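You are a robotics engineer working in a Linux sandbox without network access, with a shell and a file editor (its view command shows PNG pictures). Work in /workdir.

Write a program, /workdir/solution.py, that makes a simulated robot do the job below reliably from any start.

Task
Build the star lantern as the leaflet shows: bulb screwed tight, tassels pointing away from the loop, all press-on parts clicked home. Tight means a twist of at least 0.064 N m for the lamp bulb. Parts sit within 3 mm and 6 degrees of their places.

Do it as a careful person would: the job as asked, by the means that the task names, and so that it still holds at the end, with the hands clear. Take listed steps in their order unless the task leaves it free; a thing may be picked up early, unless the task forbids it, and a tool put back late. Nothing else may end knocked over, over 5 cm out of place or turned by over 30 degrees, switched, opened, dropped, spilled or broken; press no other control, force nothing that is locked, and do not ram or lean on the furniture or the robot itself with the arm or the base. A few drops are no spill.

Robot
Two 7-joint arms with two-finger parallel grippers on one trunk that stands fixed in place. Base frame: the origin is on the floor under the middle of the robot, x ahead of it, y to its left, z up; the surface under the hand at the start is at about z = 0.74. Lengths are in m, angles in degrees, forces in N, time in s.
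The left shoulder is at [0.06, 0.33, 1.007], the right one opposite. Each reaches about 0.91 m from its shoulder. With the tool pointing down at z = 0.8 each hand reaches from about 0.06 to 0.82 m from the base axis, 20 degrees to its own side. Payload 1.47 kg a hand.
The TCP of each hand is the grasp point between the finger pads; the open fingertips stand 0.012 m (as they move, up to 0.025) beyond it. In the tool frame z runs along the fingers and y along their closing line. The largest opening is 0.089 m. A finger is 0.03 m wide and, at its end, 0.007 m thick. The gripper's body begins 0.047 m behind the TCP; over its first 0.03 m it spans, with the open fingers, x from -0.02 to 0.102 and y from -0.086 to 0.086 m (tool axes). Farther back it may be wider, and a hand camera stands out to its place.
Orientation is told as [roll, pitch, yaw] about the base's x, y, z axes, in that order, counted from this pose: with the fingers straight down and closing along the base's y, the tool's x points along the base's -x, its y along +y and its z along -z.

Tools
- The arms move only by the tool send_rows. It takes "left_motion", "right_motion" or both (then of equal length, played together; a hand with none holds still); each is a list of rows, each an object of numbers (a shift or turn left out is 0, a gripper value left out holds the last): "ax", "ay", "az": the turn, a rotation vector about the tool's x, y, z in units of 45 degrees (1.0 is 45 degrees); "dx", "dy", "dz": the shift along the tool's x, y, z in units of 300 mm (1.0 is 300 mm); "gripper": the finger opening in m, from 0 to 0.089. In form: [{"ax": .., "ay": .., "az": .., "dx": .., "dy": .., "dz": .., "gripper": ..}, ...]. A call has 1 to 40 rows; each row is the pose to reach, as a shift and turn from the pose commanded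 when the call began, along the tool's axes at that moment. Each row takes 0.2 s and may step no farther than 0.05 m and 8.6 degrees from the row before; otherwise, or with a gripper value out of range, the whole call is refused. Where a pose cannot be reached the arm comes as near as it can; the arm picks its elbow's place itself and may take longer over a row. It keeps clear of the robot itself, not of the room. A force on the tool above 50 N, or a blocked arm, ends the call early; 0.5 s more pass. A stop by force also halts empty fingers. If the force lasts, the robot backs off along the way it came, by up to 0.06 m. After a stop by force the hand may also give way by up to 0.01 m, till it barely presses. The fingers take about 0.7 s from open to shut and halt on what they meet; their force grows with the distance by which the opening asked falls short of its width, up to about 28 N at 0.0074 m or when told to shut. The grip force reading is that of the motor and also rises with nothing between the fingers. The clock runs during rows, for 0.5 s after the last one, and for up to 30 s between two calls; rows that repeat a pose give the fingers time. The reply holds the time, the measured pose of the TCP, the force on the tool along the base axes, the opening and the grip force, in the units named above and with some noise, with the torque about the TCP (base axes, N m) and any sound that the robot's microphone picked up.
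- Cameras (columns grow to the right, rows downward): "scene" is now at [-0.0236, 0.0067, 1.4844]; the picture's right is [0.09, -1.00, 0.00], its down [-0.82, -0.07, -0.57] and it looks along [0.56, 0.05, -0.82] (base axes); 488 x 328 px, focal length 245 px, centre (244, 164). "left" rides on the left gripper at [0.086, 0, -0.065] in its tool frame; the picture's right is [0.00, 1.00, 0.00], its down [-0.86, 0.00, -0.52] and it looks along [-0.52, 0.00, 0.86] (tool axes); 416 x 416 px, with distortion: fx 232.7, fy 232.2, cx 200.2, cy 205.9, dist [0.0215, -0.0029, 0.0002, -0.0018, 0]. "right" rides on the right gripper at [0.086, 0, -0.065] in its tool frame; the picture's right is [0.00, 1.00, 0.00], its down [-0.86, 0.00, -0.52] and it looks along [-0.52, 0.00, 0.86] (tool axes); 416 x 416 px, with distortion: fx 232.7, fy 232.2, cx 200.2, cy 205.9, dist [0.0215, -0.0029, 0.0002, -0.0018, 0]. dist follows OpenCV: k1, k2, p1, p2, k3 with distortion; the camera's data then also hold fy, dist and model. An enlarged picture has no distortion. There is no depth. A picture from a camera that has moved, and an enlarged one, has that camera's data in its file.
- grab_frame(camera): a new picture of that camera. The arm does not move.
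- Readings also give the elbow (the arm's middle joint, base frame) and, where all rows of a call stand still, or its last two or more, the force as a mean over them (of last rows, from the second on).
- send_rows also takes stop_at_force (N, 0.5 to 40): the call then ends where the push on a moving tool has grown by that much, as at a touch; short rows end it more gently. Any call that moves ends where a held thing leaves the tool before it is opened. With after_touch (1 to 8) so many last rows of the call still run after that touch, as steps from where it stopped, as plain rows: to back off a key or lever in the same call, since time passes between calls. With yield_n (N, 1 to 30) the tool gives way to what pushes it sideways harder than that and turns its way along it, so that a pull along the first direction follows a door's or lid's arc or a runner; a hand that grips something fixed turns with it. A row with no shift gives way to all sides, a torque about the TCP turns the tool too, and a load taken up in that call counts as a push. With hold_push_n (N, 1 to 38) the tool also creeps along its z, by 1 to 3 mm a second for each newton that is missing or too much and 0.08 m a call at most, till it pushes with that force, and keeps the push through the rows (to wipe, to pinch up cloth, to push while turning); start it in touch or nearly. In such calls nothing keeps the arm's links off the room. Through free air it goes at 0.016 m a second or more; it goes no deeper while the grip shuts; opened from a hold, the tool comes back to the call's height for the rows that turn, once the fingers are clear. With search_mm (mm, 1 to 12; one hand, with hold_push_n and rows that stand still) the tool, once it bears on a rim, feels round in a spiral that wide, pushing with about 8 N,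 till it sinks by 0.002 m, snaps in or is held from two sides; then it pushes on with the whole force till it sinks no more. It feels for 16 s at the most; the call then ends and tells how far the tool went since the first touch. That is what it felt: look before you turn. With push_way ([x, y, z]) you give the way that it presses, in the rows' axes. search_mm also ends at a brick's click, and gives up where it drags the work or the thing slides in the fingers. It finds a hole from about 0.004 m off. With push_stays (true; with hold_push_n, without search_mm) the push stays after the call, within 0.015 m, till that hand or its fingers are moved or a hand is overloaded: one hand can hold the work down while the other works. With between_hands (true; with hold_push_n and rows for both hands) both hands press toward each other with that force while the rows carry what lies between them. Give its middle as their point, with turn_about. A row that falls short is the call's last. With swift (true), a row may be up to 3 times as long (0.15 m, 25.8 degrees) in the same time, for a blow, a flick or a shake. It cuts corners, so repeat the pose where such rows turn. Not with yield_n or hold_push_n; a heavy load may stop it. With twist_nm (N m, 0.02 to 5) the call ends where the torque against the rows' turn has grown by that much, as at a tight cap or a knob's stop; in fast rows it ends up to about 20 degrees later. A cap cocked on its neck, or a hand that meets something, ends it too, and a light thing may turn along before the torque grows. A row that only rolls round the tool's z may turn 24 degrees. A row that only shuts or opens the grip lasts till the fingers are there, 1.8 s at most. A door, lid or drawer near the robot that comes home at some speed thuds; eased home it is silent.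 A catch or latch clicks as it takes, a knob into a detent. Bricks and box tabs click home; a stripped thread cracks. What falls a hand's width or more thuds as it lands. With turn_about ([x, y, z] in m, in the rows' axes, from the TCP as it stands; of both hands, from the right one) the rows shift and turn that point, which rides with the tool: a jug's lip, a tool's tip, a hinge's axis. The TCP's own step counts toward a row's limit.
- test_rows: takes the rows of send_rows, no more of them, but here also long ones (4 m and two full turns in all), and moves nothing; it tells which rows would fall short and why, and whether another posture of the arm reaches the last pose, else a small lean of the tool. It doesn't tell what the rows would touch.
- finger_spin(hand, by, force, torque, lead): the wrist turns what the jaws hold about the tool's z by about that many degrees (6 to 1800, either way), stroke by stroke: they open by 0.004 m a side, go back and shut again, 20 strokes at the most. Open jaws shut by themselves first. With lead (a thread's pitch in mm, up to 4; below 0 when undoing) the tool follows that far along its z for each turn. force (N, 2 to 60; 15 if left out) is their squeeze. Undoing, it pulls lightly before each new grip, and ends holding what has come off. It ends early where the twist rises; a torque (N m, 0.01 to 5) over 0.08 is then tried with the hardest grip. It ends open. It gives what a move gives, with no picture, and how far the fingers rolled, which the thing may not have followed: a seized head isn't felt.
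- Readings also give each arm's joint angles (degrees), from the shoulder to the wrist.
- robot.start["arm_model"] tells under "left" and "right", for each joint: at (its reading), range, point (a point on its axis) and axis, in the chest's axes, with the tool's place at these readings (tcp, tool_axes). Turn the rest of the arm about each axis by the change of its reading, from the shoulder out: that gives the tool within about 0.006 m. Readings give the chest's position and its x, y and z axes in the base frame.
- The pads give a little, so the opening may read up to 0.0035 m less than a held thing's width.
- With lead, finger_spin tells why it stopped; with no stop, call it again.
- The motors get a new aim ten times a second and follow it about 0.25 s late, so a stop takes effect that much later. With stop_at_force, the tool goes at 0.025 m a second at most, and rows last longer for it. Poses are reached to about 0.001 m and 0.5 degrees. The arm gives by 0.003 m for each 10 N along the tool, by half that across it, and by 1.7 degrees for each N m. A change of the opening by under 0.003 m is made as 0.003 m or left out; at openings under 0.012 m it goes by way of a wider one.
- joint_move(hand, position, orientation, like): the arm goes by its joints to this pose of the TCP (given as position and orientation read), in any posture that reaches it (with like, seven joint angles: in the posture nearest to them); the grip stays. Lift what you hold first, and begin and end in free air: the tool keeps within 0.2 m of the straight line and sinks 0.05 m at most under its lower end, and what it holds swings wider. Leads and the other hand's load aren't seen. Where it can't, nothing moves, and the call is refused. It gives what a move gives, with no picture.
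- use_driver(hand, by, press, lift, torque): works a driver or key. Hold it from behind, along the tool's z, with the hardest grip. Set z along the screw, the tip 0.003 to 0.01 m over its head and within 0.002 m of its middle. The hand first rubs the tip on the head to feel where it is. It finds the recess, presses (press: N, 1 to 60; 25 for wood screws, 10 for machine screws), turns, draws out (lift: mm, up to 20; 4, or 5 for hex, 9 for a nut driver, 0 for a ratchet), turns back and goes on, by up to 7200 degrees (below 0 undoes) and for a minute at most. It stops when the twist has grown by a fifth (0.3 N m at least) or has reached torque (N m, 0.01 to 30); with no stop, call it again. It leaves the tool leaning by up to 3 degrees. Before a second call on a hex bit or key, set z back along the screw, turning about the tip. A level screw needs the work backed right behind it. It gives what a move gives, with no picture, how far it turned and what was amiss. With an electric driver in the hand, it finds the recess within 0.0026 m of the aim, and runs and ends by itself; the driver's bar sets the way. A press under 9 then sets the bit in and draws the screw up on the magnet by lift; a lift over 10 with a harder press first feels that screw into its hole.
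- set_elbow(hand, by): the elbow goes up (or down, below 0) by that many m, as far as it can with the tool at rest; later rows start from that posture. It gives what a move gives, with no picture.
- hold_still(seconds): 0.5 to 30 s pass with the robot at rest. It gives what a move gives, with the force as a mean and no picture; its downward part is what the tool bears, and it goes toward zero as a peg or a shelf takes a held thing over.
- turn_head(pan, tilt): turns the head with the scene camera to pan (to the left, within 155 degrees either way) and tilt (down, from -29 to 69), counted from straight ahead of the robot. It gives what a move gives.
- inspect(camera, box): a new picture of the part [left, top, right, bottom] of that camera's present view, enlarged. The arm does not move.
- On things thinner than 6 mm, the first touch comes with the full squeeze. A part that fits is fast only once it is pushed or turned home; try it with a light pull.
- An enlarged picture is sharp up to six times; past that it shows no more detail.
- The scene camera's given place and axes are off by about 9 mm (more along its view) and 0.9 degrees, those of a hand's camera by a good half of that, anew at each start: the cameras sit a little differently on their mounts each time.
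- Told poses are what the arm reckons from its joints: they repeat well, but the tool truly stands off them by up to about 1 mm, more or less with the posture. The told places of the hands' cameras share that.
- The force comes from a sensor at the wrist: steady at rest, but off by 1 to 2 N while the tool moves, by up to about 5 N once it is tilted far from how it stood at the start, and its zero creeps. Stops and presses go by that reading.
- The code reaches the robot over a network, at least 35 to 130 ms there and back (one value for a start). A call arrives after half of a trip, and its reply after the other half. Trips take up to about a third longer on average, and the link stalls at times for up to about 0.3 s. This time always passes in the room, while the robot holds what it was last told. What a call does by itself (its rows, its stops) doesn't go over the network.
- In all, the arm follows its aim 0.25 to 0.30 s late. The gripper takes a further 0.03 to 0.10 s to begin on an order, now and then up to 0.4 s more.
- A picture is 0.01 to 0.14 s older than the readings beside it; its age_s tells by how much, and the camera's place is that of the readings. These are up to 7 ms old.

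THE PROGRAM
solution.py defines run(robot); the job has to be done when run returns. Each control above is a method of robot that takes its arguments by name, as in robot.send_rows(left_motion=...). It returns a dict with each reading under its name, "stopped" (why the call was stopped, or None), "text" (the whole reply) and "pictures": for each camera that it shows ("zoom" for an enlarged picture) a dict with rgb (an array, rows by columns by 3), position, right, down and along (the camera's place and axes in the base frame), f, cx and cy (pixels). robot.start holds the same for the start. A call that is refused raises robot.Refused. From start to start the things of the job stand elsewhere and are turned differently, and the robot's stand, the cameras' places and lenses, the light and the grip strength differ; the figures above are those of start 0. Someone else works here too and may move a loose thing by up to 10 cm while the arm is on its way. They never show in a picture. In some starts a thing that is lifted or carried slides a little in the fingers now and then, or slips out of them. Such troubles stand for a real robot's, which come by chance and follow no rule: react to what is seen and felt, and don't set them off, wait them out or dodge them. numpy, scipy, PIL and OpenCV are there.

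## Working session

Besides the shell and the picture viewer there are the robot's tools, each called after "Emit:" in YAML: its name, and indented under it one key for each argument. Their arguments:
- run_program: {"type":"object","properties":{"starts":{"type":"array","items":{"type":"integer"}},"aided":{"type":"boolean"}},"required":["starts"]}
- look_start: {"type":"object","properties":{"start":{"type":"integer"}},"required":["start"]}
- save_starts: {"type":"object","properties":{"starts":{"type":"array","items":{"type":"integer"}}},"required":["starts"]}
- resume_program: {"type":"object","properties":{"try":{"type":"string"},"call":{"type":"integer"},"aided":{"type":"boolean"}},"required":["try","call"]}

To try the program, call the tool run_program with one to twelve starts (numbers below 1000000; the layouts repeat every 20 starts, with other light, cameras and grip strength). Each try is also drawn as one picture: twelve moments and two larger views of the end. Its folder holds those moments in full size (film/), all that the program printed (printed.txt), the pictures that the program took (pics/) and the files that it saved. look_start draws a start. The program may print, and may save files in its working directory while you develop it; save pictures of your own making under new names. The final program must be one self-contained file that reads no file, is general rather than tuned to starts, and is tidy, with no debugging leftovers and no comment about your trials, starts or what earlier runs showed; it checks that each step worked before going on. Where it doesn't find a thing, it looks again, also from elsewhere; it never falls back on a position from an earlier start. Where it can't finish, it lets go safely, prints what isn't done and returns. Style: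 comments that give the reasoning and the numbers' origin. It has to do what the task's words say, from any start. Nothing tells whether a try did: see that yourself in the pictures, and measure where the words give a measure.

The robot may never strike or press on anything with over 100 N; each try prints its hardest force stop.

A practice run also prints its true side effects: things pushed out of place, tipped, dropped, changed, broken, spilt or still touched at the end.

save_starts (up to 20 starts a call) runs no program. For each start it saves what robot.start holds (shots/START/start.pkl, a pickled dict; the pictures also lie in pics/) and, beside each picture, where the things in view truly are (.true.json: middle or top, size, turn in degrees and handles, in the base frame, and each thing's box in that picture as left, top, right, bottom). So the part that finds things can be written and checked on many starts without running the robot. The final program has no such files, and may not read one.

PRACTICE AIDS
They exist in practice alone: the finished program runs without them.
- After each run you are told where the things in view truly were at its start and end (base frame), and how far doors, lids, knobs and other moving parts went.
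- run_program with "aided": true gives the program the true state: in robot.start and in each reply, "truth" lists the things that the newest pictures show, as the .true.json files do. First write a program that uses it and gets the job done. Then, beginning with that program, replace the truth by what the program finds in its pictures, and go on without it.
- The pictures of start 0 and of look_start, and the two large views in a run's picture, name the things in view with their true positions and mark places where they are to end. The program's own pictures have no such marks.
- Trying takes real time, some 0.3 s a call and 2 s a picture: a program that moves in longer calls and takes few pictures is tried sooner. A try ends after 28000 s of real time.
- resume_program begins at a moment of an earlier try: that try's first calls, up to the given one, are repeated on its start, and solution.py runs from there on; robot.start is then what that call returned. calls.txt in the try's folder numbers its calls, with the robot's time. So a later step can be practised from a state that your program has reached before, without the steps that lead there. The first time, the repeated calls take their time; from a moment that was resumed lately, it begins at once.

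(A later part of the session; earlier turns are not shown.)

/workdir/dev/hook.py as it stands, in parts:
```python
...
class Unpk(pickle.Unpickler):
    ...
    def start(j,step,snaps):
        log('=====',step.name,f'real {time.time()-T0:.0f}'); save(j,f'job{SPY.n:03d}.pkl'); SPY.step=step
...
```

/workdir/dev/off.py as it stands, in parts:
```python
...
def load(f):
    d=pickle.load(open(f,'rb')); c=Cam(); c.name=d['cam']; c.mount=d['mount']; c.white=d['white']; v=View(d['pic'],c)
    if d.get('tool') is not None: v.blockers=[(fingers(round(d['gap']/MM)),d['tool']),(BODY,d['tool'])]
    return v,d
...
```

View /workdir/pics/m.png

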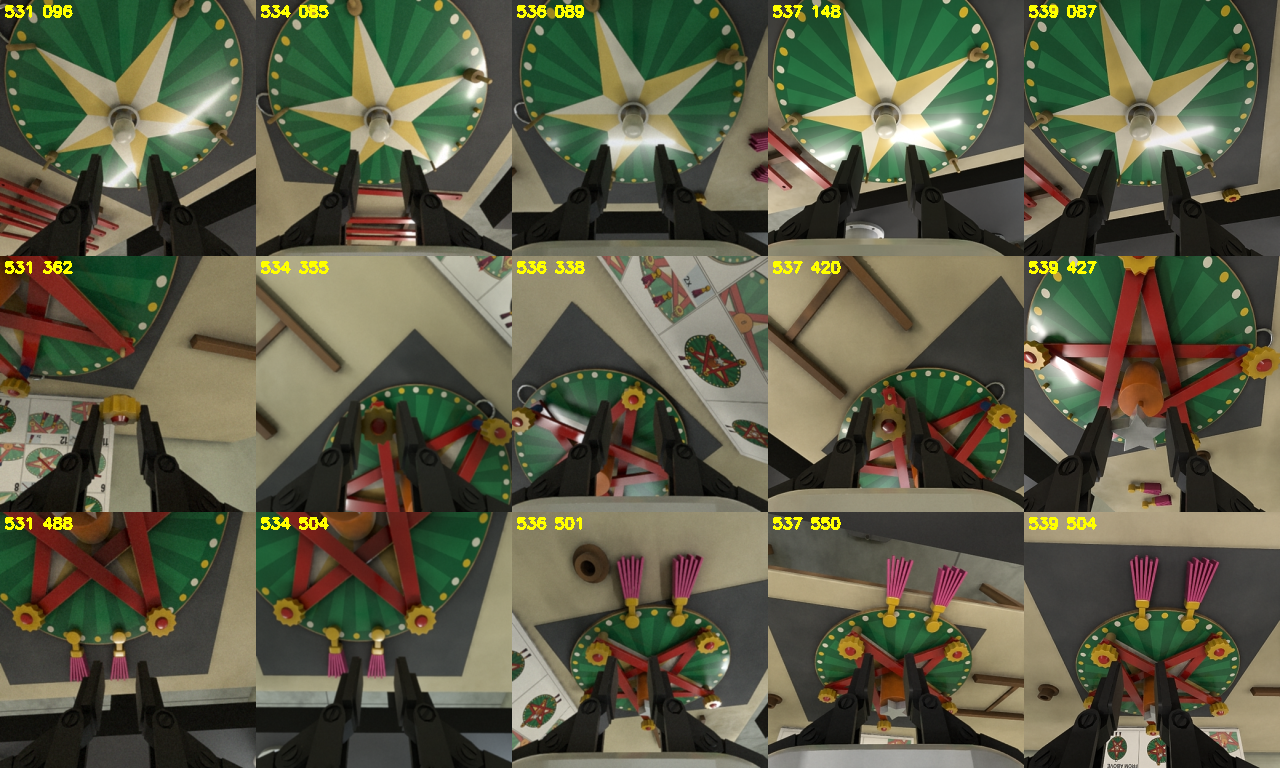

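```bash
cd /workdir && ls runs/065_start537/pics | grep png | sed -n 55,125p | tr '\n' ' '; echo; cat dev/t15.py; python - <<'E'
import json,glob,os
for f in sorted(glob.glob('/workdir/runs/065_start537/pics/*.json'))[55:125]:
    d=json.load(open(f))
    print(os.path.basename(f), [round(v,3) for v in d.get('position',[])], {k:d[k] for k in d if k in('clock','time','t')})
E
```

```text
207_zoom.png 213_zoom.png 217_zoom.png 220_zoom.png 226_zoom.png 232_zoom.png 238_zoom.png 241_zoom.png 244_zoom.png 251_zoom.png 257_zoom.png 260_zoom.png 263_zoom.png 271_zoom.png 277_zoom.png 282_zoom.png 285_zoom.png 291_zoom.png 292_zoom.png 297_zoom.png 298_zoom.png 305_zoom.png 310_zoom.png 313_zoom.png 319_zoom.png 326_zoom.png 330_zoom.png 333_zoom.png 339_zoom.png 340_zoom.png 344_zoom.png 351_zoom.png 359_zoom.png 363_zoom.png 369_zoom.png 370_zoom.png 375_zoom.png 376_zoom.png 382_zoom.png 387_zoom.png 390_zoom.png 396_zoom.png 397_zoom.png 400_zoom.png 406_zoom.png 410_zoom.png 413_zoom.png 419_zoom.png 420_zoom.png 423_zoom.png 431_zoom.png 434_zoom.png 437_zoom.png 444_zoom.png 445_zoom.png 450_zoom.png 451_zoom.png 454_zoom.png 460_zoom.png 463_zoom.png 466_zoom.png 472_zoom.png 473_zoom.png 477_zoom.png 484_zoom.png 487_zoom.png 491_zoom.png 494_zoom.png 500_zoom.png 501_zoom.png 504_zoom.png 
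# contact sheet of a plain run's pictures: RUN from to [step] [cols] [width]
exec(open('/workdir/dev/off.py').read())
import os
run,a,b=sys.argv[1],int(sys.argv[2]),int(sys.argv[3]); k,cols,w=(list(map(int,sys.argv[4:]))+[1,6,208][len(sys.argv)-4:])
fs=sorted(glob.glob(f'runs/{run}/pics/*_zoom.png'),key=lambda f:int(os.path.basename(f).split('_')[0]))
fs=[f for f in fs if a<=int(os.path.basename(f).split('_')[0])<=b][::k]
sheet([label(cv2.resize(np.array(Image.open(f).convert('RGB')),(w,w),interpolation=cv2.INTER_AREA),os.path.basename(f).split('_')[0]) for f in fs],cols)
print(len(fs))
213_zoom.json [0.35, 0.039, 0.989] {}
217_zoom.json [0.563, 0.319, 0.957] {}
220_zoom.json [0.562, 0.369, 0.873] {}
226_zoom.json [0.433, 0.009, 0.926] {}
232_zoom.json [0.432, 0.008, 0.926] {}
238_zoom.json [0.468, 0.204, 0.996] {}
241_zoom.json [0.574, 0.366, 0.952] {}
244_zoom.json [0.574, 0.415, 0.868] {}
251_zoom.json [0.422, 0.005, 0.926] {}
257_zoom.json [0.566, 0.142, 1.003] {}
260_zoom.json [0.57, 0.414, 0.951] {}
263_zoom.json [0.571, 0.462, 0.87] {}
271_zoom.json [0.272, 0.051, 0.928] {}
277_zoom.json [0.447, 0.095, 0.965] {}
282_zoom.json [0.35, -0.229, 0.906] {}
285_zoom.json [0.363, -0.278, 0.833] {}
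291_zoom.json [0.534, 0.042, 0.89] {}
292_zoom.json [0.534, 0.042, 0.89] {}
297_zoom.json [0.532, 0.044, 0.888] {}
298_zoom.json [0.532, 0.044, 0.888] {}
305_zoom.json [0.533, 0.042, 0.89] {}
310_zoom.json [0.626, 0.531, 0.939] {}
313_zoom.json [0.616, 0.579, 0.862] {}
319_zoom.json [0.547, 0.154, 0.925] {}
326_zoom.json [0.439, -0.034, 1.013] {}
330_zoom.json [0.451, -0.184, 0.932] {}
333_zoom.json [0.484, -0.148, 0.855] {}
339_zoom.json [0.48, 0.047, 0.915] {}
340_zoom.json [0.48, 0.047, 0.915] {}
344_zoom.json [0.479, 0.048, 0.862] {}
351_zoom.json [0.478, 0.047, 0.915] {}
359_zoom.json [0.526, -0.067, 0.905] {}
363_zoom.json [0.519, -0.116, 0.828] {}
369_zoom.json [0.306, 0.114, 0.89] {}
370_zoom.json [0.306, 0.114, 0.89] {}
375_zoom.json [0.308, 0.111, 0.888] {}
376_zoom.json [0.308, 0.111, 0.888] {}
382_zoom.json [0.307, 0.113, 0.888] {}
387_zoom.json [0.488, -0.382, 0.931] {}
390_zoom.json [0.491, -0.333, 0.854] {}
396_zoom.json [0.513, 0.046, 0.915] {}
397_zoom.json [0.513, 0.045, 0.915] {}
400_zoom.json [0.513, 0.048, 0.85] {}
406_zoom.json [0.513, 0.048, 0.915] {}
410_zoom.json [0.425, -0.376, 0.966] {}
413_zoom.json [0.472, -0.386, 0.89] {}
419_zoom.json [0.467, 0.311, 0.951] {}
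420_zoom.json [0.467, 0.31, 0.951] {}
423_zoom.json [0.468, 0.308, 0.893] {}
431_zoom.json [0.468, 0.308, 0.952] {}
434_zoom.json [0.373, -0.344, 0.919] {}
437_zoom.json [0.372, -0.394, 0.843] {}
444_zoom.json [0.208, 0.138, 0.903] {}
445_zoom.json [0.209, 0.138, 0.904] {}
450_zoom.json [0.211, 0.137, 0.903] {}
451_zoom.json [0.211, 0.137, 0.903] {}
454_zoom.json [0.212, 0.137, 0.852] {}
460_zoom.json [0.212, 0.137, 0.904] {}
463_zoom.json [0.292, -0.006, 0.93] {}
466_zoom.json [0.337, -0.031, 0.848] {}
472_zoom.json [0.485, 0.143, 0.913] {}
473_zoom.json [0.485, 0.143, 0.914] {}
477_zoom.json [0.486, 0.141, 0.885] {}
484_zoom.json [0.486, 0.141, 0.915] {}
487_zoom.json [-0.022, -0.0, 1.485] {}
491_zoom.json [0.285, -0.245, 0.972] {}
494_zoom.json [0.332, -0.267, 0.896] {}
500_zoom.json [0.179, 0.172, 0.949] {}
501_zoom.json [0.179, 0.171, 0.949] {}
504_zoom.json [0.184, 0.173, 0.871] {}
```

```bash
cd /workdir && python dev/t15.py 065_start537 40 148 1 7 180; python - <<'E'
import json,glob,os
for f in sorted(glob.glob('/workdir/runs/065_start537/pics/*_zoom.json')):
    n=int(os.path.basename(f).split('_')[0])
    if 40<=n<=148:
        d=json.load(open(f)); print(n,[round(v,3) for v in d['position']],end='; ')
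E
```

```text
28
43 [-0.022, -0.0, 1.485]; 44 [-0.022, -0.0, 1.485]; 45 [-0.022, -0.0, 1.485]; 46 [-0.022, -0.0, 1.485]; 49 [0.182, -0.582, 1.0]; 51 [0.397, -0.567, 0.958]; 54 [0.336, -0.361, 1.0]; 58 [0.409, -0.392, 0.928]; 61 [0.413, -0.342, 0.86]; 78 [-0.022, -0.0, 1.485]; 79 [-0.022, -0.0, 1.485]; 83 [0.41, -0.215, 1.0]; 85 [0.451, -0.004, 0.957]; 87 [0.237, -0.008, 1.0]; 93 [0.241, -0.13, 0.887]; 96 [0.276, -0.168, 0.82]; 102 [0.411, -0.215, 0.999]; 105 [0.453, -0.004, 0.957]; 107 [0.238, -0.008, 0.999]; 112 [0.335, -0.034, 0.987]; 115 [0.371, -0.07, 0.919]; 124 [0.466, 0.226, 0.856]; 125 [0.466, 0.226, 0.856]; 127 [0.47, 0.23, 0.855]; 128 [0.47, 0.23, 0.855]; 134 [0.47, 0.23, 0.859]; 139 [0.458, 0.097, 0.919]; 148 [0.464, 0.113, 0.925]; 
```

View /workdir/pics/m.png

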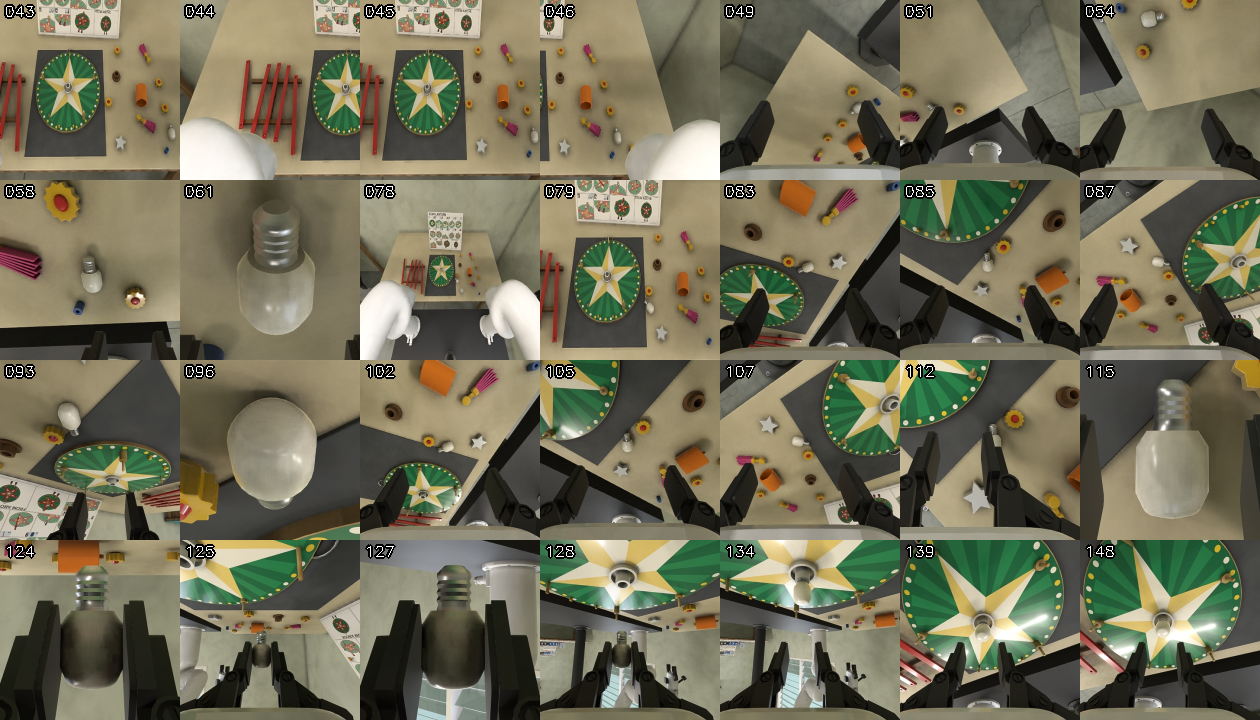

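```bash
cd /workdir && cmp solution.py keep/v6.py && cat > solution.py <<'E'
def run(robot):
    s = robot.start
    for k in s:
        if any(w in k for w in ('clock', 'position', 'orientation', 'elbow', 'force', 'stopped')):
            print(k, s[k])
    r = robot.grab_frame(camera='scene')
    for t in r.get('truth', []) if isinstance(r.get('truth'), list) else [r.get('truth')]:
        if 'lantern' in str(t)[:200]:
            print(str(t)[:200])
E
echo stub in place
```

```text
stub in place
```

Emit:
resume_program:
  try: "065_start537"
  call: 80
  aided: true

```text
start 537: the program ran to its end; ended at 190 s after 1 calls; force stops 0; side effects: none; picture: runs/066_start537/film.png
truly, at the start (base frame, m): lantern back middle [0.479, 0.1, 0.766], turned -90.0 degrees; star slat middle [0.39, 0.31, 0.757], turned 8.0 degrees; star slat middle [0.428, 0.368, 0.757], turned 0.0 degrees; star slat middle [0.437, 0.415, 0.757], turned 0.0 degrees; star slat middle [0.433, 0.463, 0.757], turned -1.0 degrees; star slat middle [0.463, 0.544, 0.751], turned 13.0 degrees; rosette middle [0.621, -0.137, 0.748], turned -27.0 degrees; rosette middle [0.417, -0.081, 0.748], turned 31.0 degrees; rosette middle [0.488, -0.319, 0.748], turned 65.0 degrees; rosette middle [0.278, -0.394, 0.748], turned -136.0 degrees; rosette middle [0.397, -0.327, 0.748], turned -49.0 degrees; lamp bulb middle [0.321, -0.339, 0.752], turned -3.0 degrees; lamp shade middle [0.438, -0.227, 0.764], turned -6.0 degrees; centre star middle [0.286, -0.124, 0.747], turned 114.0 degrees; tassel middle [0.35, -0.236, 0.749], turned -27.0 degrees; tassel middle [0.607, -0.276, 0.749], turned 112.0 degrees
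truly, at the end (base frame, m): lantern back middle [0.394, 0.14, 0.766], turned -89.0 degrees; star slat middle [0.39, 0.31, 0.757], turned 8.0 degrees; star slat middle [0.428, 0.368, 0.757], turned 0.0 degrees; star slat middle [0.437, 0.415, 0.757], turned 0.0 degrees; spacer bead middle [0.265, -0.307, 0.749], turned 1.0 degrees; rosette middle [0.621, -0.137, 0.748], turned -27.0 degrees; rosette middle [0.417, -0.081, 0.748], turned 31.0 degrees; rosette middle [0.278, -0.394, 0.748], turned -136.0 degrees; lamp bulb middle [0.369, -0.077, 0.753], turned -45.0 degrees; lamp shade middle [0.438, -0.227, 0.764], turned -6.0 degrees; centre star middle [0.286, -0.124, 0.747], turned 114.0 degrees; tassel middle [0.35, -0.236, 0.749], turned -27.0 degrees; tassel middle [0.607, -0.276, 0.749], turned 112.0 degrees
stopped None
clock 190.3
left_position [0.3523, -0.091, 0.8595]
left_orientation [-1.8, -33.9, 45.8]
left_wrist_force [-0.6, 0.0, -0.2]
left_grip_force 0.0
left_elbow [0.1271, 0.1761, 1.2529]
right_position [0.1501, -0.6106, 1.0]
right_orientation [0.0, -0.1, 134.9]
right_wrist_force [-0.4, 0.4, -0.1]
right_grip_force 0.1
right_elbow [0.0129, -0.2071, 1.274]
chest position [0.0001, -0.0001, 1.0071]
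{'name': 'lantern back', 'centre': [0.394, 0.14, 0.766], 'size': [0.292, 0.314, 0.048], 'yaw': -89.0, 'tilt': 0, 'foot_top_z': [0.742, 0.789]}
```

Emit:
resume_program:
  try: "065_start537"
  call: 81
  aided: true

```text
start 537: the program ran to its end; ended at 193 s after 1 calls; force stops 0; side effects: none; picture: runs/067_start537/film.png
truly, at the start (base frame, m): lantern back middle [0.479, 0.1, 0.766], turned -90.0 degrees; star slat middle [0.39, 0.31, 0.757], turned 8.0 degrees; star slat middle [0.428, 0.368, 0.757], turned 0.0 degrees; star slat middle [0.437, 0.415, 0.757], turned 0.0 degrees; star slat middle [0.433, 0.463, 0.757], turned -1.0 degrees; star slat middle [0.463, 0.544, 0.751], turned 13.0 degrees; rosette middle [0.621, -0.137, 0.748], turned -27.0 degrees; rosette middle [0.417, -0.081, 0.748], turned 31.0 degrees; rosette middle [0.488, -0.319, 0.748], turned 65.0 degrees; rosette middle [0.278, -0.394, 0.748], turned -136.0 degrees; rosette middle [0.397, -0.327, 0.748], turned -49.0 degrees; lamp bulb middle [0.321, -0.339, 0.752], turned -3.0 degrees; lamp shade middle [0.438, -0.227, 0.764], turned -6.0 degrees; centre star middle [0.286, -0.124, 0.747], turned 114.0 degrees; tassel middle [0.35, -0.236, 0.749], turned -27.0 degrees; tassel middle [0.607, -0.276, 0.749], turned 112.0 degrees
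truly, at the end (base frame, m): lantern back middle [0.394, 0.14, 0.766], turned -89.0 degrees; star slat middle [0.39, 0.31, 0.757], turned 8.0 degrees; star slat middle [0.428, 0.368, 0.757], turned 0.0 degrees; star slat middle [0.437, 0.415, 0.757], turned 0.0 degrees; star slat middle [0.433, 0.463, 0.757], turned -1.0 degrees; star slat middle [0.463, 0.544, 0.751], turned 13.0 degrees; spacer bead middle [0.265, -0.307, 0.749], turned 1.0 degrees; rosette middle [0.621, -0.137, 0.748], turned -27.0 degrees; rosette middle [0.417, -0.081, 0.748], turned 31.0 degrees; rosette middle [0.488, -0.319, 0.748], turned 65.0 degrees; rosette middle [0.278, -0.394, 0.748], turned -136.0 degrees; rosette middle [0.397, -0.327, 0.748], turned -49.0 degrees; lamp bulb middle [0.369, -0.077, 0.753], turned -45.0 degrees; lamp shade middle [0.438, -0.227, 0.764], turned -6.0 degrees; centre star middle [0.286, -0.124, 0.747], turned 114.0 degrees; tassel middle [0.35, -0.236, 0.749], turned -27.0 degrees
stopped None
clock 192.9
left_position [0.4571, 0.4073, 0.9608]
left_orientation [-6.8, -17.3, 138.5]
left_wrist_force [0.8, -0.8, 0.7]
left_grip_force 0.0
left_elbow [0.0801, 0.3311, 1.3039]
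right_position [0.1503, -0.6105, 1.0]
right_orientation [0.1, -0.1, 135.0]
right_wrist_force [-0.3, 0.5, -0.1]
right_grip_force 0.1
right_elbow [0.0129, -0.2071, 1.274]
chest position [0.0001, -0.0001, 1.0071]
{'name': 'lantern back', 'centre': [0.394, 0.14, 0.766], 'size': [0.292, 0.314, 0.048], 'yaw': -89.0, 'tilt': 0, 'foot_top_z': [0.742, 0.789]}
```

Emit:
resume_program:
  try: "065_start537"
  call: 82
  aided: true

```text
start 537: the program ran to its end; ended at 195 s after 1 calls; force stops 0; side effects: none; picture: runs/068_start537/film.png
truly, at the start (base frame, m): lantern back middle [0.479, 0.1, 0.766], turned -90.0 degrees; star slat middle [0.39, 0.31, 0.757], turned 8.0 degrees; star slat middle [0.428, 0.368, 0.757], turned 0.0 degrees; star slat middle [0.437, 0.415, 0.757], turned 0.0 degrees; star slat middle [0.433, 0.463, 0.757], turned -1.0 degrees; star slat middle [0.463, 0.544, 0.751], turned 13.0 degrees; rosette middle [0.621, -0.137, 0.748], turned -27.0 degrees; rosette middle [0.417, -0.081, 0.748], turned 31.0 degrees; rosette middle [0.488, -0.319, 0.748], turned 65.0 degrees; rosette middle [0.278, -0.394, 0.748], turned -136.0 degrees; rosette middle [0.397, -0.327, 0.748], turned -49.0 degrees; lamp bulb middle [0.321, -0.339, 0.752], turned -3.0 degrees; lamp shade middle [0.438, -0.227, 0.764], turned -6.0 degrees; centre star middle [0.286, -0.124, 0.747], turned 114.0 degrees; tassel middle [0.35, -0.236, 0.749], turned -27.0 degrees; tassel middle [0.607, -0.276, 0.749], turned 112.0 degrees
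truly, at the end (base frame, m): lantern back middle [0.394, 0.14, 0.766], turned -89.0 degrees; star slat middle [0.39, 0.31, 0.757], turned 8.0 degrees; star slat middle [0.428, 0.368, 0.757], turned 0.0 degrees; star slat middle [0.437, 0.415, 0.757], turned 0.0 degrees; star slat middle [0.433, 0.463, 0.757], turned -1.0 degrees; star slat middle [0.463, 0.544, 0.751], turned 13.0 degrees; spacer bead middle [0.265, -0.307, 0.749], turned 1.0 degrees; rosette middle [0.621, -0.137, 0.748], turned -27.0 degrees; rosette middle [0.417, -0.081, 0.748], turned 31.0 degrees; rosette middle [0.488, -0.319, 0.748], turned 65.0 degrees; rosette middle [0.278, -0.394, 0.748], turned -136.0 degrees; rosette middle [0.397, -0.327, 0.748], turned -49.0 degrees; lamp bulb middle [0.369, -0.077, 0.753], turned -45.0 degrees; lamp shade middle [0.438, -0.227, 0.764], turned -6.0 degrees; centre star middle [0.286, -0.124, 0.747], turned 114.0 degrees; tassel middle [0.35, -0.236, 0.749], turned -27.0 degrees
stopped None
clock 195.0
left_position [0.1493, 0.61, 1.0]
left_orientation [0.3, 0.2, -134.8]
left_wrist_force [0.1, 0.2, -0.2]
left_grip_force 0.0
left_elbow [0.0131, 0.2061, 1.2739]
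right_position [0.1502, -0.6107, 1.0]
right_orientation [0.1, -0.1, 135.0]
right_wrist_force [0.0, 0.3, -0.2]
right_grip_force 0.1
right_elbow [0.0129, -0.2071, 1.274]
chest position [0.0001, -0.0001, 1.0071]
{'name': 'lantern back', 'centre': [0.394, 0.14, 0.766], 'size': [0.292, 0.314, 0.048], 'yaw': -89.0, 'tilt': 0, 'foot_top_z': [0.742, 0.789]}
```

Emit:
resume_program:
  try: "065_start537"
  call: 83
  aided: true

```text
start 537: the program ran to its end; ended at 199 s after 1 calls; force stops 0; side effects: none; picture: runs/069_start537/film.png
truly, at the start (base frame, m): lantern back middle [0.479, 0.1, 0.766], turned -90.0 degrees; star slat middle [0.39, 0.31, 0.757], turned 8.0 degrees; star slat middle [0.428, 0.368, 0.757], turned 0.0 degrees; star slat middle [0.437, 0.415, 0.757], turned 0.0 degrees; star slat middle [0.433, 0.463, 0.757], turned -1.0 degrees; star slat middle [0.463, 0.544, 0.751], turned 13.0 degrees; rosette middle [0.621, -0.137, 0.748], turned -27.0 degrees; rosette middle [0.417, -0.081, 0.748], turned 31.0 degrees; rosette middle [0.488, -0.319, 0.748], turned 65.0 degrees; rosette middle [0.278, -0.394, 0.748], turned -136.0 degrees; rosette middle [0.397, -0.327, 0.748], turned -49.0 degrees; lamp bulb middle [0.321, -0.339, 0.752], turned -3.0 degrees; lamp shade middle [0.438, -0.227, 0.764], turned -6.0 degrees; centre star middle [0.286, -0.124, 0.747], turned 114.0 degrees; tassel middle [0.35, -0.236, 0.749], turned -27.0 degrees; tassel middle [0.607, -0.276, 0.749], turned 112.0 degrees
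truly, at the end (base frame, m): lantern back middle [0.394, 0.14, 0.766], turned -89.0 degrees; star slat middle [0.39, 0.31, 0.757], turned 8.0 degrees; star slat middle [0.428, 0.368, 0.757], turned 0.0 degrees; star slat middle [0.437, 0.415, 0.757], turned 0.0 degrees; star slat middle [0.433, 0.463, 0.757], turned -1.0 degrees; star slat middle [0.463, 0.544, 0.751], turned 13.0 degrees; spacer bead middle [0.265, -0.307, 0.749], turned 1.0 degrees; rosette middle [0.621, -0.137, 0.748], turned -27.0 degrees; rosette middle [0.417, -0.081, 0.748], turned 31.0 degrees; rosette middle [0.488, -0.319, 0.748], turned 65.0 degrees; rosette middle [0.278, -0.394, 0.748], turned -136.0 degrees; rosette middle [0.397, -0.327, 0.748], turned -49.0 degrees; lamp bulb middle [0.369, -0.077, 0.753], turned -45.0 degrees; lamp shade middle [0.438, -0.227, 0.764], turned -6.0 degrees; centre star middle [0.286, -0.124, 0.747], turned 114.0 degrees; tassel middle [0.35, -0.236, 0.749], turned -27.0 degrees
stopped None
clock 198.6
left_position [0.1499, 0.6103, 1.0]
left_orientation [0.2, 0.1, -135.0]
left_wrist_force [0.1, 0.2, -0.2]
left_grip_force 0.0
left_elbow [0.0131, 0.2071, 1.2739]
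right_position [0.383, -0.1344, 0.9346]
right_orientation [0.0, -0.1, 109.4]
right_wrist_force [-0.1, 0.4, -0.3]
right_grip_force 0.1
right_elbow [0.0349, -0.3431, 1.303]
chest position [0.0001, -0.0001, 1.0071]
{'name': 'lantern back', 'centre': [0.394, 0.14, 0.766], 'size': [0.292, 0.314, 0.048], 'yaw': -89.0, 'tilt': 0, 'foot_top_z': [0.742, 0.789]}
```

```bash
cd /workdir && cp keep/v6.py solution.py && cmp solution.py runs/065_start537/solution.py && echo restored
```

```text
restored
```

```bash
cd /workdir && cmp solution.py keep/v6.py && cat > solution.py <<'E'
def run(robot):
    s = robot.start
    for k in s:
        if k.startswith('left') and any(w in k for w in ('position', 'orientation', 'elbow', 'wrist_force')) or k in ('clock', 'stopped'):
            print(k, s[k])
    r = robot.grab_frame(camera='scene')
    for t in r['truth']:
        if 'lantern' in t['name']:
            print(t)
E
echo stub in place
```

```text
stub in place
```

Emit:
resume_program:
  try: "065_start537"
  call: 79
  aided: true

```text
start 537: the program ran to its end; ended at 189 s after 1 calls; force stops 0; side effects: none; picture: runs/070_start537/film.png
truly, at the start (base frame, m): lantern back middle [0.479, 0.1, 0.766], turned -90.0 degrees; star slat middle [0.39, 0.31, 0.757], turned 8.0 degrees; star slat middle [0.428, 0.368, 0.757], turned 0.0 degrees; star slat middle [0.437, 0.415, 0.757], turned 0.0 degrees; star slat middle [0.433, 0.463, 0.757], turned -1.0 degrees; star slat middle [0.463, 0.544, 0.751], turned 13.0 degrees; rosette middle [0.621, -0.137, 0.748], turned -27.0 degrees; rosette middle [0.417, -0.081, 0.748], turned 31.0 degrees; rosette middle [0.488, -0.319, 0.748], turned 65.0 degrees; rosette middle [0.278, -0.394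, 0.748], turned -136.0 degrees; rosette middle [0.397, -0.327, 0.748], turned -49.0 degrees; lamp bulb middle [0.321, -0.339, 0.752], turned -3.0 degrees; lamp shade middle [0.438, -0.227, 0.764], turned -6.0 degrees; centre star middle [0.286, -0.124, 0.747], turned 114.0 degrees; tassel middle [0.35, -0.236, 0.749], turned -27.0 degrees; tassel middle [0.607, -0.276, 0.749], turned 112.0 degrees
truly, at the end (base frame, m): lantern back middle [0.42, 0.128, 0.766], turned -90.0 degrees; star slat middle [0.39, 0.31, 0.757], turned 8.0 degrees; star slat middle [0.428, 0.368, 0.757], turned 0.0 degrees; star slat middle [0.437, 0.415, 0.757], turned 0.0 degrees; spacer bead middle [0.265, -0.307, 0.749], turned 1.0 degrees; rosette middle [0.621, -0.137, 0.748], turned -27.0 degrees; rosette middle [0.417, -0.081, 0.748], turned 31.0 degrees; rosette middle [0.278, -0.394, 0.748], turned -136.0 degrees; lamp bulb middle [0.369, -0.077, 0.753], turned -45.0 degrees; lamp shade middle [0.438, -0.227, 0.764], turned -6.0 degrees; centre star middle [0.286, -0.124, 0.747], turned 114.0 degrees; tassel middle [0.35, -0.236, 0.749], turned -27.0 degrees; tassel middle [0.607, -0.276, 0.749], turned 112.0 degrees
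stopped None
clock 189.0
left_position [0.3525, -0.0918, 0.8146]
left_orientation [-1.8, -33.9, 45.9]
left_wrist_force [-0.4, -0.1, -0.1]
left_elbow [0.1348, 0.158, 1.2391]
{'name': 'lantern back', 'centre': [0.42, 0.128, 0.766], 'size': [0.292, 0.314, 0.048], 'yaw': -90.0, 'tilt': 0, 'foot_top_z': [0.742, 0.79]}
```

Emit:
resume_program:
  try: "065_start537"
  call: 77
  aided: true

```text
start 537: the program ran to its end; ended at 188 s after 1 calls; force stops 0; side effects: none; picture: runs/071_start537/film.png
truly, at the start (base frame, m): lantern back middle [0.479, 0.1, 0.766], turned -90.0 degrees; star slat middle [0.39, 0.31, 0.757], turned 8.0 degrees; star slat middle [0.428, 0.368, 0.757], turned 0.0 degrees; star slat middle [0.437, 0.415, 0.757], turned 0.0 degrees; star slat middle [0.433, 0.463, 0.757], turned -1.0 degrees; star slat middle [0.463, 0.544, 0.751], turned 13.0 degrees; rosette middle [0.621, -0.137, 0.748], turned -27.0 degrees; rosette middle [0.417, -0.081, 0.748], turned 31.0 degrees; rosette middle [0.488, -0.319, 0.748], turned 65.0 degrees; rosette middle [0.278, -0.394, 0.748], turned -136.0 degrees; rosette middle [0.397, -0.327, 0.748], turned -49.0 degrees; lamp bulb middle [0.321, -0.339, 0.752], turned -3.0 degrees; lamp shade middle [0.438, -0.227, 0.764], turned -6.0 degrees; centre star middle [0.286, -0.124, 0.747], turned 114.0 degrees; tassel middle [0.35, -0.236, 0.749], turned -27.0 degrees; tassel middle [0.607, -0.276, 0.749], turned 112.0 degrees
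truly, at the end (base frame, m): lantern back middle [0.479, 0.1, 0.766], turned -90.0 degrees; star slat middle [0.39, 0.31, 0.757], turned 8.0 degrees; star slat middle [0.428, 0.368, 0.757], turned 0.0 degrees; star slat middle [0.437, 0.415, 0.757], turned 0.0 degrees; spacer bead middle [0.265, -0.307, 0.749], turned 1.0 degrees; rosette middle [0.621, -0.137, 0.748], turned -27.0 degrees; rosette middle [0.417, -0.081, 0.748], turned 31.0 degrees; rosette middle [0.278, -0.394, 0.748], turned -136.0 degrees; lamp bulb middle [0.369, -0.077, 0.753], turned -45.0 degrees; lamp shade middle [0.438, -0.227, 0.764], turned -6.0 degrees; centre star middle [0.286, -0.124, 0.747], turned 114.0 degrees; tassel middle [0.35, -0.236, 0.749], turned -27.0 degrees; tassel middle [0.607, -0.276, 0.749], turned 112.0 degrees
stopped None
clock 187.8
left_position [0.353, -0.0912, 0.8727]
left_orientation [-1.7, -33.9, 45.9]
left_wrist_force [-0.4, -0.2, 0.1]
left_elbow [0.1241, 0.1801, 1.2559]
{'name': 'lantern back', 'centre': [0.479, 0.1, 0.766], 'size': [0.292, 0.314, 0.048], 'yaw': -90.0, 'tilt': 0, 'foot_top_z': [0.742, 0.789]}
```

Emit:
resume_program:
  try: "065_start537"
  call: 76
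  aided: true

```text
start 537: the program ran to its end; ended at 186 s after 1 calls; force stops 0; side effects: none; picture: runs/072_start537/film.png
truly, at the start (base frame, m): lantern back middle [0.479, 0.1, 0.766], turned -90.0 degrees; star slat middle [0.39, 0.31, 0.757], turned 8.0 degrees; star slat middle [0.428, 0.368, 0.757], turned 0.0 degrees; star slat middle [0.437, 0.415, 0.757], turned 0.0 degrees; star slat middle [0.433, 0.463, 0.757], turned -1.0 degrees; star slat middle [0.463, 0.544, 0.751], turned 13.0 degrees; rosette middle [0.621, -0.137, 0.748], turned -27.0 degrees; rosette middle [0.417, -0.081, 0.748], turned 31.0 degrees; rosette middle [0.488, -0.319, 0.748], turned 65.0 degrees; rosette middle [0.278, -0.394, 0.748], turned -136.0 degrees; rosette middle [0.397, -0.327, 0.748], turned -49.0 degrees; lamp bulb middle [0.321, -0.339, 0.752], turned -3.0 degrees; lamp shade middle [0.438, -0.227, 0.764], turned -6.0 degrees; centre star middle [0.286, -0.124, 0.747], turned 114.0 degrees; tassel middle [0.35, -0.236, 0.749], turned -27.0 degrees; tassel middle [0.607, -0.276, 0.749], turned 112.0 degrees
truly, at the end (base frame, m): lantern back middle [0.479, 0.1, 0.766], turned -90.0 degrees; star slat middle [0.39, 0.31, 0.757], turned 8.0 degrees; star slat middle [0.428, 0.368, 0.757], turned 0.0 degrees; star slat middle [0.437, 0.415, 0.757], turned 0.0 degrees; star slat middle [0.433, 0.463, 0.757], turned -1.0 degrees; star slat middle [0.463, 0.544, 0.751], turned 13.0 degrees; spacer bead middle [0.265, -0.307, 0.749], turned 1.0 degrees; rosette middle [0.621, -0.137, 0.748], turned -27.0 degrees; rosette middle [0.417, -0.081, 0.748], turned 31.0 degrees; rosette middle [0.278, -0.394, 0.748], turned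 -136.0 degrees; lamp bulb middle [0.369, -0.077, 0.753], turned -45.0 degrees; lamp shade middle [0.438, -0.227, 0.764], turned -6.0 degrees; centre star middle [0.286, -0.124, 0.747], turned 114.0 degrees; tassel middle [0.607, -0.276, 0.749], turned 112.0 degrees
stopped None
clock 186.3
left_position [0.318, -0.0542, 0.8823]
left_orientation [-1.5, -34.6, 45.6]
left_wrist_force [-0.8, -0.5, -0.4]
left_elbow [0.1048, 0.214, 1.2771]
{'name': 'lantern back', 'centre': [0.479, 0.1, 0.766], 'size': [0.292, 0.314, 0.048], 'yaw': -90.0, 'tilt': 0, 'foot_top_z': [0.742, 0.789]}
```

```bash
cd /workdir && cp keep/v6.py solution.py && cmp solution.py runs/065_start537/solution.py && echo restored
```

```text
restored
```

```bash
cd /workdir && grep -n -E "finger_spin|TIGHT|twist" solution.py; grep -n finger_spin runs/065_start536/calls.txt runs/065_start531/calls.txt; n=$(grep -n "robot.finger_spin" solution.py | head -1 | cut -d: -f1); sed -n "$((n-30)),$((n+30))p" solution.py
```

```text
2010:        """Takes the standing bulb from above and turns it until the twist rises."""
2024:            arm.read(self.link.call('finger_spin', hand=arm.name, by=360, force=20, torque=0.075, lead=2.5))
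2026:            if 'twist' in (arm.stopped or ''):
runs/065_start536/calls.txt:68:68 165.0 s finger_spin
runs/065_start536/calls.txt:69:69 201.8 s finger_spin
runs/065_start531/calls.txt:74:74 190.3 s finger_spin
runs/065_start531/calls.txt:75:75 225.5 s finger_spinsed: invalid option -- '3'
Usage: sed [OPTION]... {script-only-if-no-other-script} [input-file]...

  -n, --quiet, --silent
                 suppress automatic printing of pattern space
      --debug
                 annotate program execution
  -e script, --expression=script
                 add the script to the commands to be executed
  -f script-file, --file=script-file
                 add the contents of script-file to the commands to be executed
  --follow-symlinks
                 follow symlinks when processing in place
  -i[SUFFIX], --in-place[=SUFFIX]
                 edit files in place (makes backup if SUFFIX supplied)
  -l N, --line-length=N
                 specify the desired line-wrap length for the 'l' command
  --posix
                 disable all GNU extensions.
  -E, -r, --regexp-extended
                 use extended regular expressions in the script
                 (for portability use POSIX -E).
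  -s, --separate
                 consider files as separate rather than as a single,
                 continuous long stream.
      --sandbox
                 operate in sandbox mode (disable e/r/w commands).
  -u, --unbuffered
                 load minimal amounts of data from the input files and flush
                 the output buffers more often
  -z, --null-data
                 separate lines by NUL characters
      --help     display this help and exit
      --version  output version information and exit

If no -e, --expression, -f, or --file option is given, then the first
non-option argument is taken as the sed script to interpret.  All
remaining arguments are names of input files; if no input files are
specified, then the standard input is read.

GNU sed home page: <https://www.gnu.org/software/sed/>.
General help using GNU software: <https://www.gnu.org/gethelp/>.
```

```bash
cd /workdir && sed -n 2005,2040p solution.py && cmp solution.py keep/v6.py && cat > solution.py <<'E'
def run(robot):
    print(robot.start['stopped'])
    print(robot.start['text'])
E
echo stub in place
```

```text
        for _ in range(3):
            if (move := self.table.roomier()) is not None:
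                self.drag(move)

    def screw(self, step):
        """Takes the standing bulb from above and turns it until the twist rises."""
        def grip(axes):  # the pads cover the globe's straight part when the fingertips are 29 mm above the seat
            return pose(apply(self.table.lantern @ step.seat, (29 * MM + fingertip(width)) * Z), axes[:3, :3])

        width = BULB.holds[0].width
        poses = [grip(turn(Z, yaw) @ DOWN) for yaw in range(0, 360, 30)]
        arm, _ = self.go_handiest([(0, [raised(T, 0.05), T]) for T in poses], width + 16 * MM)
        self.see_lantern(arm.look())
        T = grip(arm.aim)
        arm.slide(raised(T, 0.03))
        if not arm.lower(T):
            raise Trouble('the fingers met the bulb')
        for _ in range(5):
            # The task asks for 0.064 N m; at about 0.13 N m the lantern would turn on its mat. The pitch is 2.5 mm.
            arm.read(self.link.call('finger_spin', hand=arm.name, by=360, force=20, torque=0.075, lead=2.5))
            arm.aim = arm.pose
            if 'twist' in (arm.stopped or ''):
                break
        else:
            raise Trouble('the bulb does not get tight')
        arm.set_gap(width + 12 * MM)
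        arm.slide(raised(arm.aim, 0.06))
        if apart(self.check(arm, step), self.table.lantern @ step.seat)[0] > 2.5 * MM:
            raise Trouble('the bulb got tight before it was down')

    def seated(self, step, snapped):
        """The step's part if it is on its posts, peg or socket already, else None."""
        for thing in self.table.known(step.part):
            if self.table.in_place(step, thing.pose):
                return thing
            if snapped and apart(thing.pose, self.table.lantern @ step.seat)[0] < 6 * MM:
stub in place
```

Emit:
resume_program:
  try: "065_start536"
  call: 69
  aided: true

```text
start 536: the program ran to its end; ended at 202 s after 0 calls; force stops 0; side effects: none; picture: runs/073_start536/film.png
truly, at the start (base frame, m): lantern back middle [0.529, -0.009, 0.766], turned 0.0 degrees; star slat middle [0.511, 0.214, 0.757], turned -4.0 degrees; star slat middle [0.517, 0.277, 0.757], turned -3.0 degrees; star slat middle [0.487, 0.315, 0.757], turned 0.0 degrees; star slat middle [0.515, 0.357, 0.757], turned 2.0 degrees; star slat middle [0.524, 0.409, 0.757], turned 4.0 degrees; rosette middle [0.631, -0.249, 0.748], turned 123.0 degrees; rosette middle [0.557, -0.277, 0.748], turned -70.0 degrees; rosette middle [0.514, -0.396, 0.748], turned 171.0 degrees; rosette middle [0.328, -0.15, 0.75], turned -58.0 degrees; rosette middle [0.315, -0.473, 0.748], turned -64.0 degrees; lamp bulb middle [0.633, -0.198, 0.752], turned -58.0 degrees; lamp shade middle [0.485, -0.459, 0.764], turned -8.0 degrees; centre star middle [0.6, -0.469, 0.747], turned -159.0 degrees; tassel middle [0.486, -0.245, 0.749], turned -164.0 degrees; tassel middle [0.392, -0.28, 0.749], turned 158.0 degrees
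truly, at the end (base frame, m): lantern back middle [0.529, -0.008, 0.766], turned -1.0 degrees; star slat middle [0.511, 0.214, 0.757], turned -4.0 degrees; star slat middle [0.517, 0.277, 0.757], turned -3.0 degrees; star slat middle [0.487, 0.315, 0.757], turned 0.0 degrees; star slat middle [0.515, 0.357, 0.757], turned 2.0 degrees; star slat middle [0.524, 0.409, 0.757], turned 4.0 degrees; spacer bead middle [0.34, -0.081, 0.751], turned -107.0 degrees; rosette middle [0.631, -0.249, 0.748], turned 123.0 degrees; rosette middle [0.557, -0.277, 0.748], turned -70.0 degrees; rosette middle [0.514, -0.396, 0.748], turned 171.0 degrees; rosette middle [0.328, -0.15, 0.75], turned -58.0 degrees; rosette middle [0.315, -0.473, 0.748], turned -64.0 degrees; lamp bulb middle [0.529, -0.019, 0.774], turned -75.0 degrees; lamp shade middle [0.485, -0.459, 0.764], turned -8.0 degrees; tassel middle [0.486, -0.245, 0.749], turned -164.0 degrees; tassel middle [0.392, -0.28, 0.749], turned 158.0 degrees
the twist at the wrist rose to the torque asked for
clock: 201.8
left_position: [0.1508, 0.6105, 1.0]
left_orientation: [0.1, -0.3, -45.0]
left_wrist_force: [0.0, -0.1, 0.2]
left_mean force: [0.02, -0.14, 0.21]
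left_torque: [0.04, -0.01, 0.0]
left_finger_gap: 0.0888
left_grip_force: 0.1
left_joint angles: [-71.0, -36.3, -1.0, 143.5, -0.4, 72.8, 63.3]
left_elbow: [0.0158, 0.2061, 1.274]
right_position: [0.5293, -0.019, 0.7995]
right_orientation: [-0.3, 0.2, 179.2]
right_wrist_force: [0.2, -0.6, -0.1]
right_mean force: [0.23, -0.37, -0.25]
right_torque: [0.1, 0.03, -0.01]
right_finger_gap: 0.0376
right_grip_force: 0.1
right_joint angles: [36.4, 29.6, -3.2, 105.9, 2.4, 44.2, 32.7]
right_elbow: [0.215, -0.2192, 1.236]
chest position: [0.0, -0.0002, 1.007]
chest axes: [[1.0, 0.0, 0.0], [0.0, 1.0, 0.0], [0.0, 0.0, 1.0]]
head pan, tilt: [-0.1, 54.9]
fingers rolled: 321.0
strokes: 5
stopped: the twist at the wrist rose to the torque asked for
```

```bash
cd /workdir && cp keep/v6.py solution.py && cmp solution.py runs/065_start536/solution.py && echo restored
```

```text
restored
56:run 053 (v3 unaided 240,241,242,244,245): all built (241: one tassel not in truth list; 245 bulb slip recovered)
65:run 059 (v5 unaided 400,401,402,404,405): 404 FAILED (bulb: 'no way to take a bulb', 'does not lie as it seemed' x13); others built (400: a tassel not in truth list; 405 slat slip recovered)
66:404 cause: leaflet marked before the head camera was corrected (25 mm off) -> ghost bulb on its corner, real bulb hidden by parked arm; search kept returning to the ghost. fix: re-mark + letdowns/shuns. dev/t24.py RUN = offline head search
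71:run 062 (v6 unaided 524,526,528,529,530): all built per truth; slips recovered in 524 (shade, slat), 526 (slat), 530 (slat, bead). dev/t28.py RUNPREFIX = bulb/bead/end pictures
```

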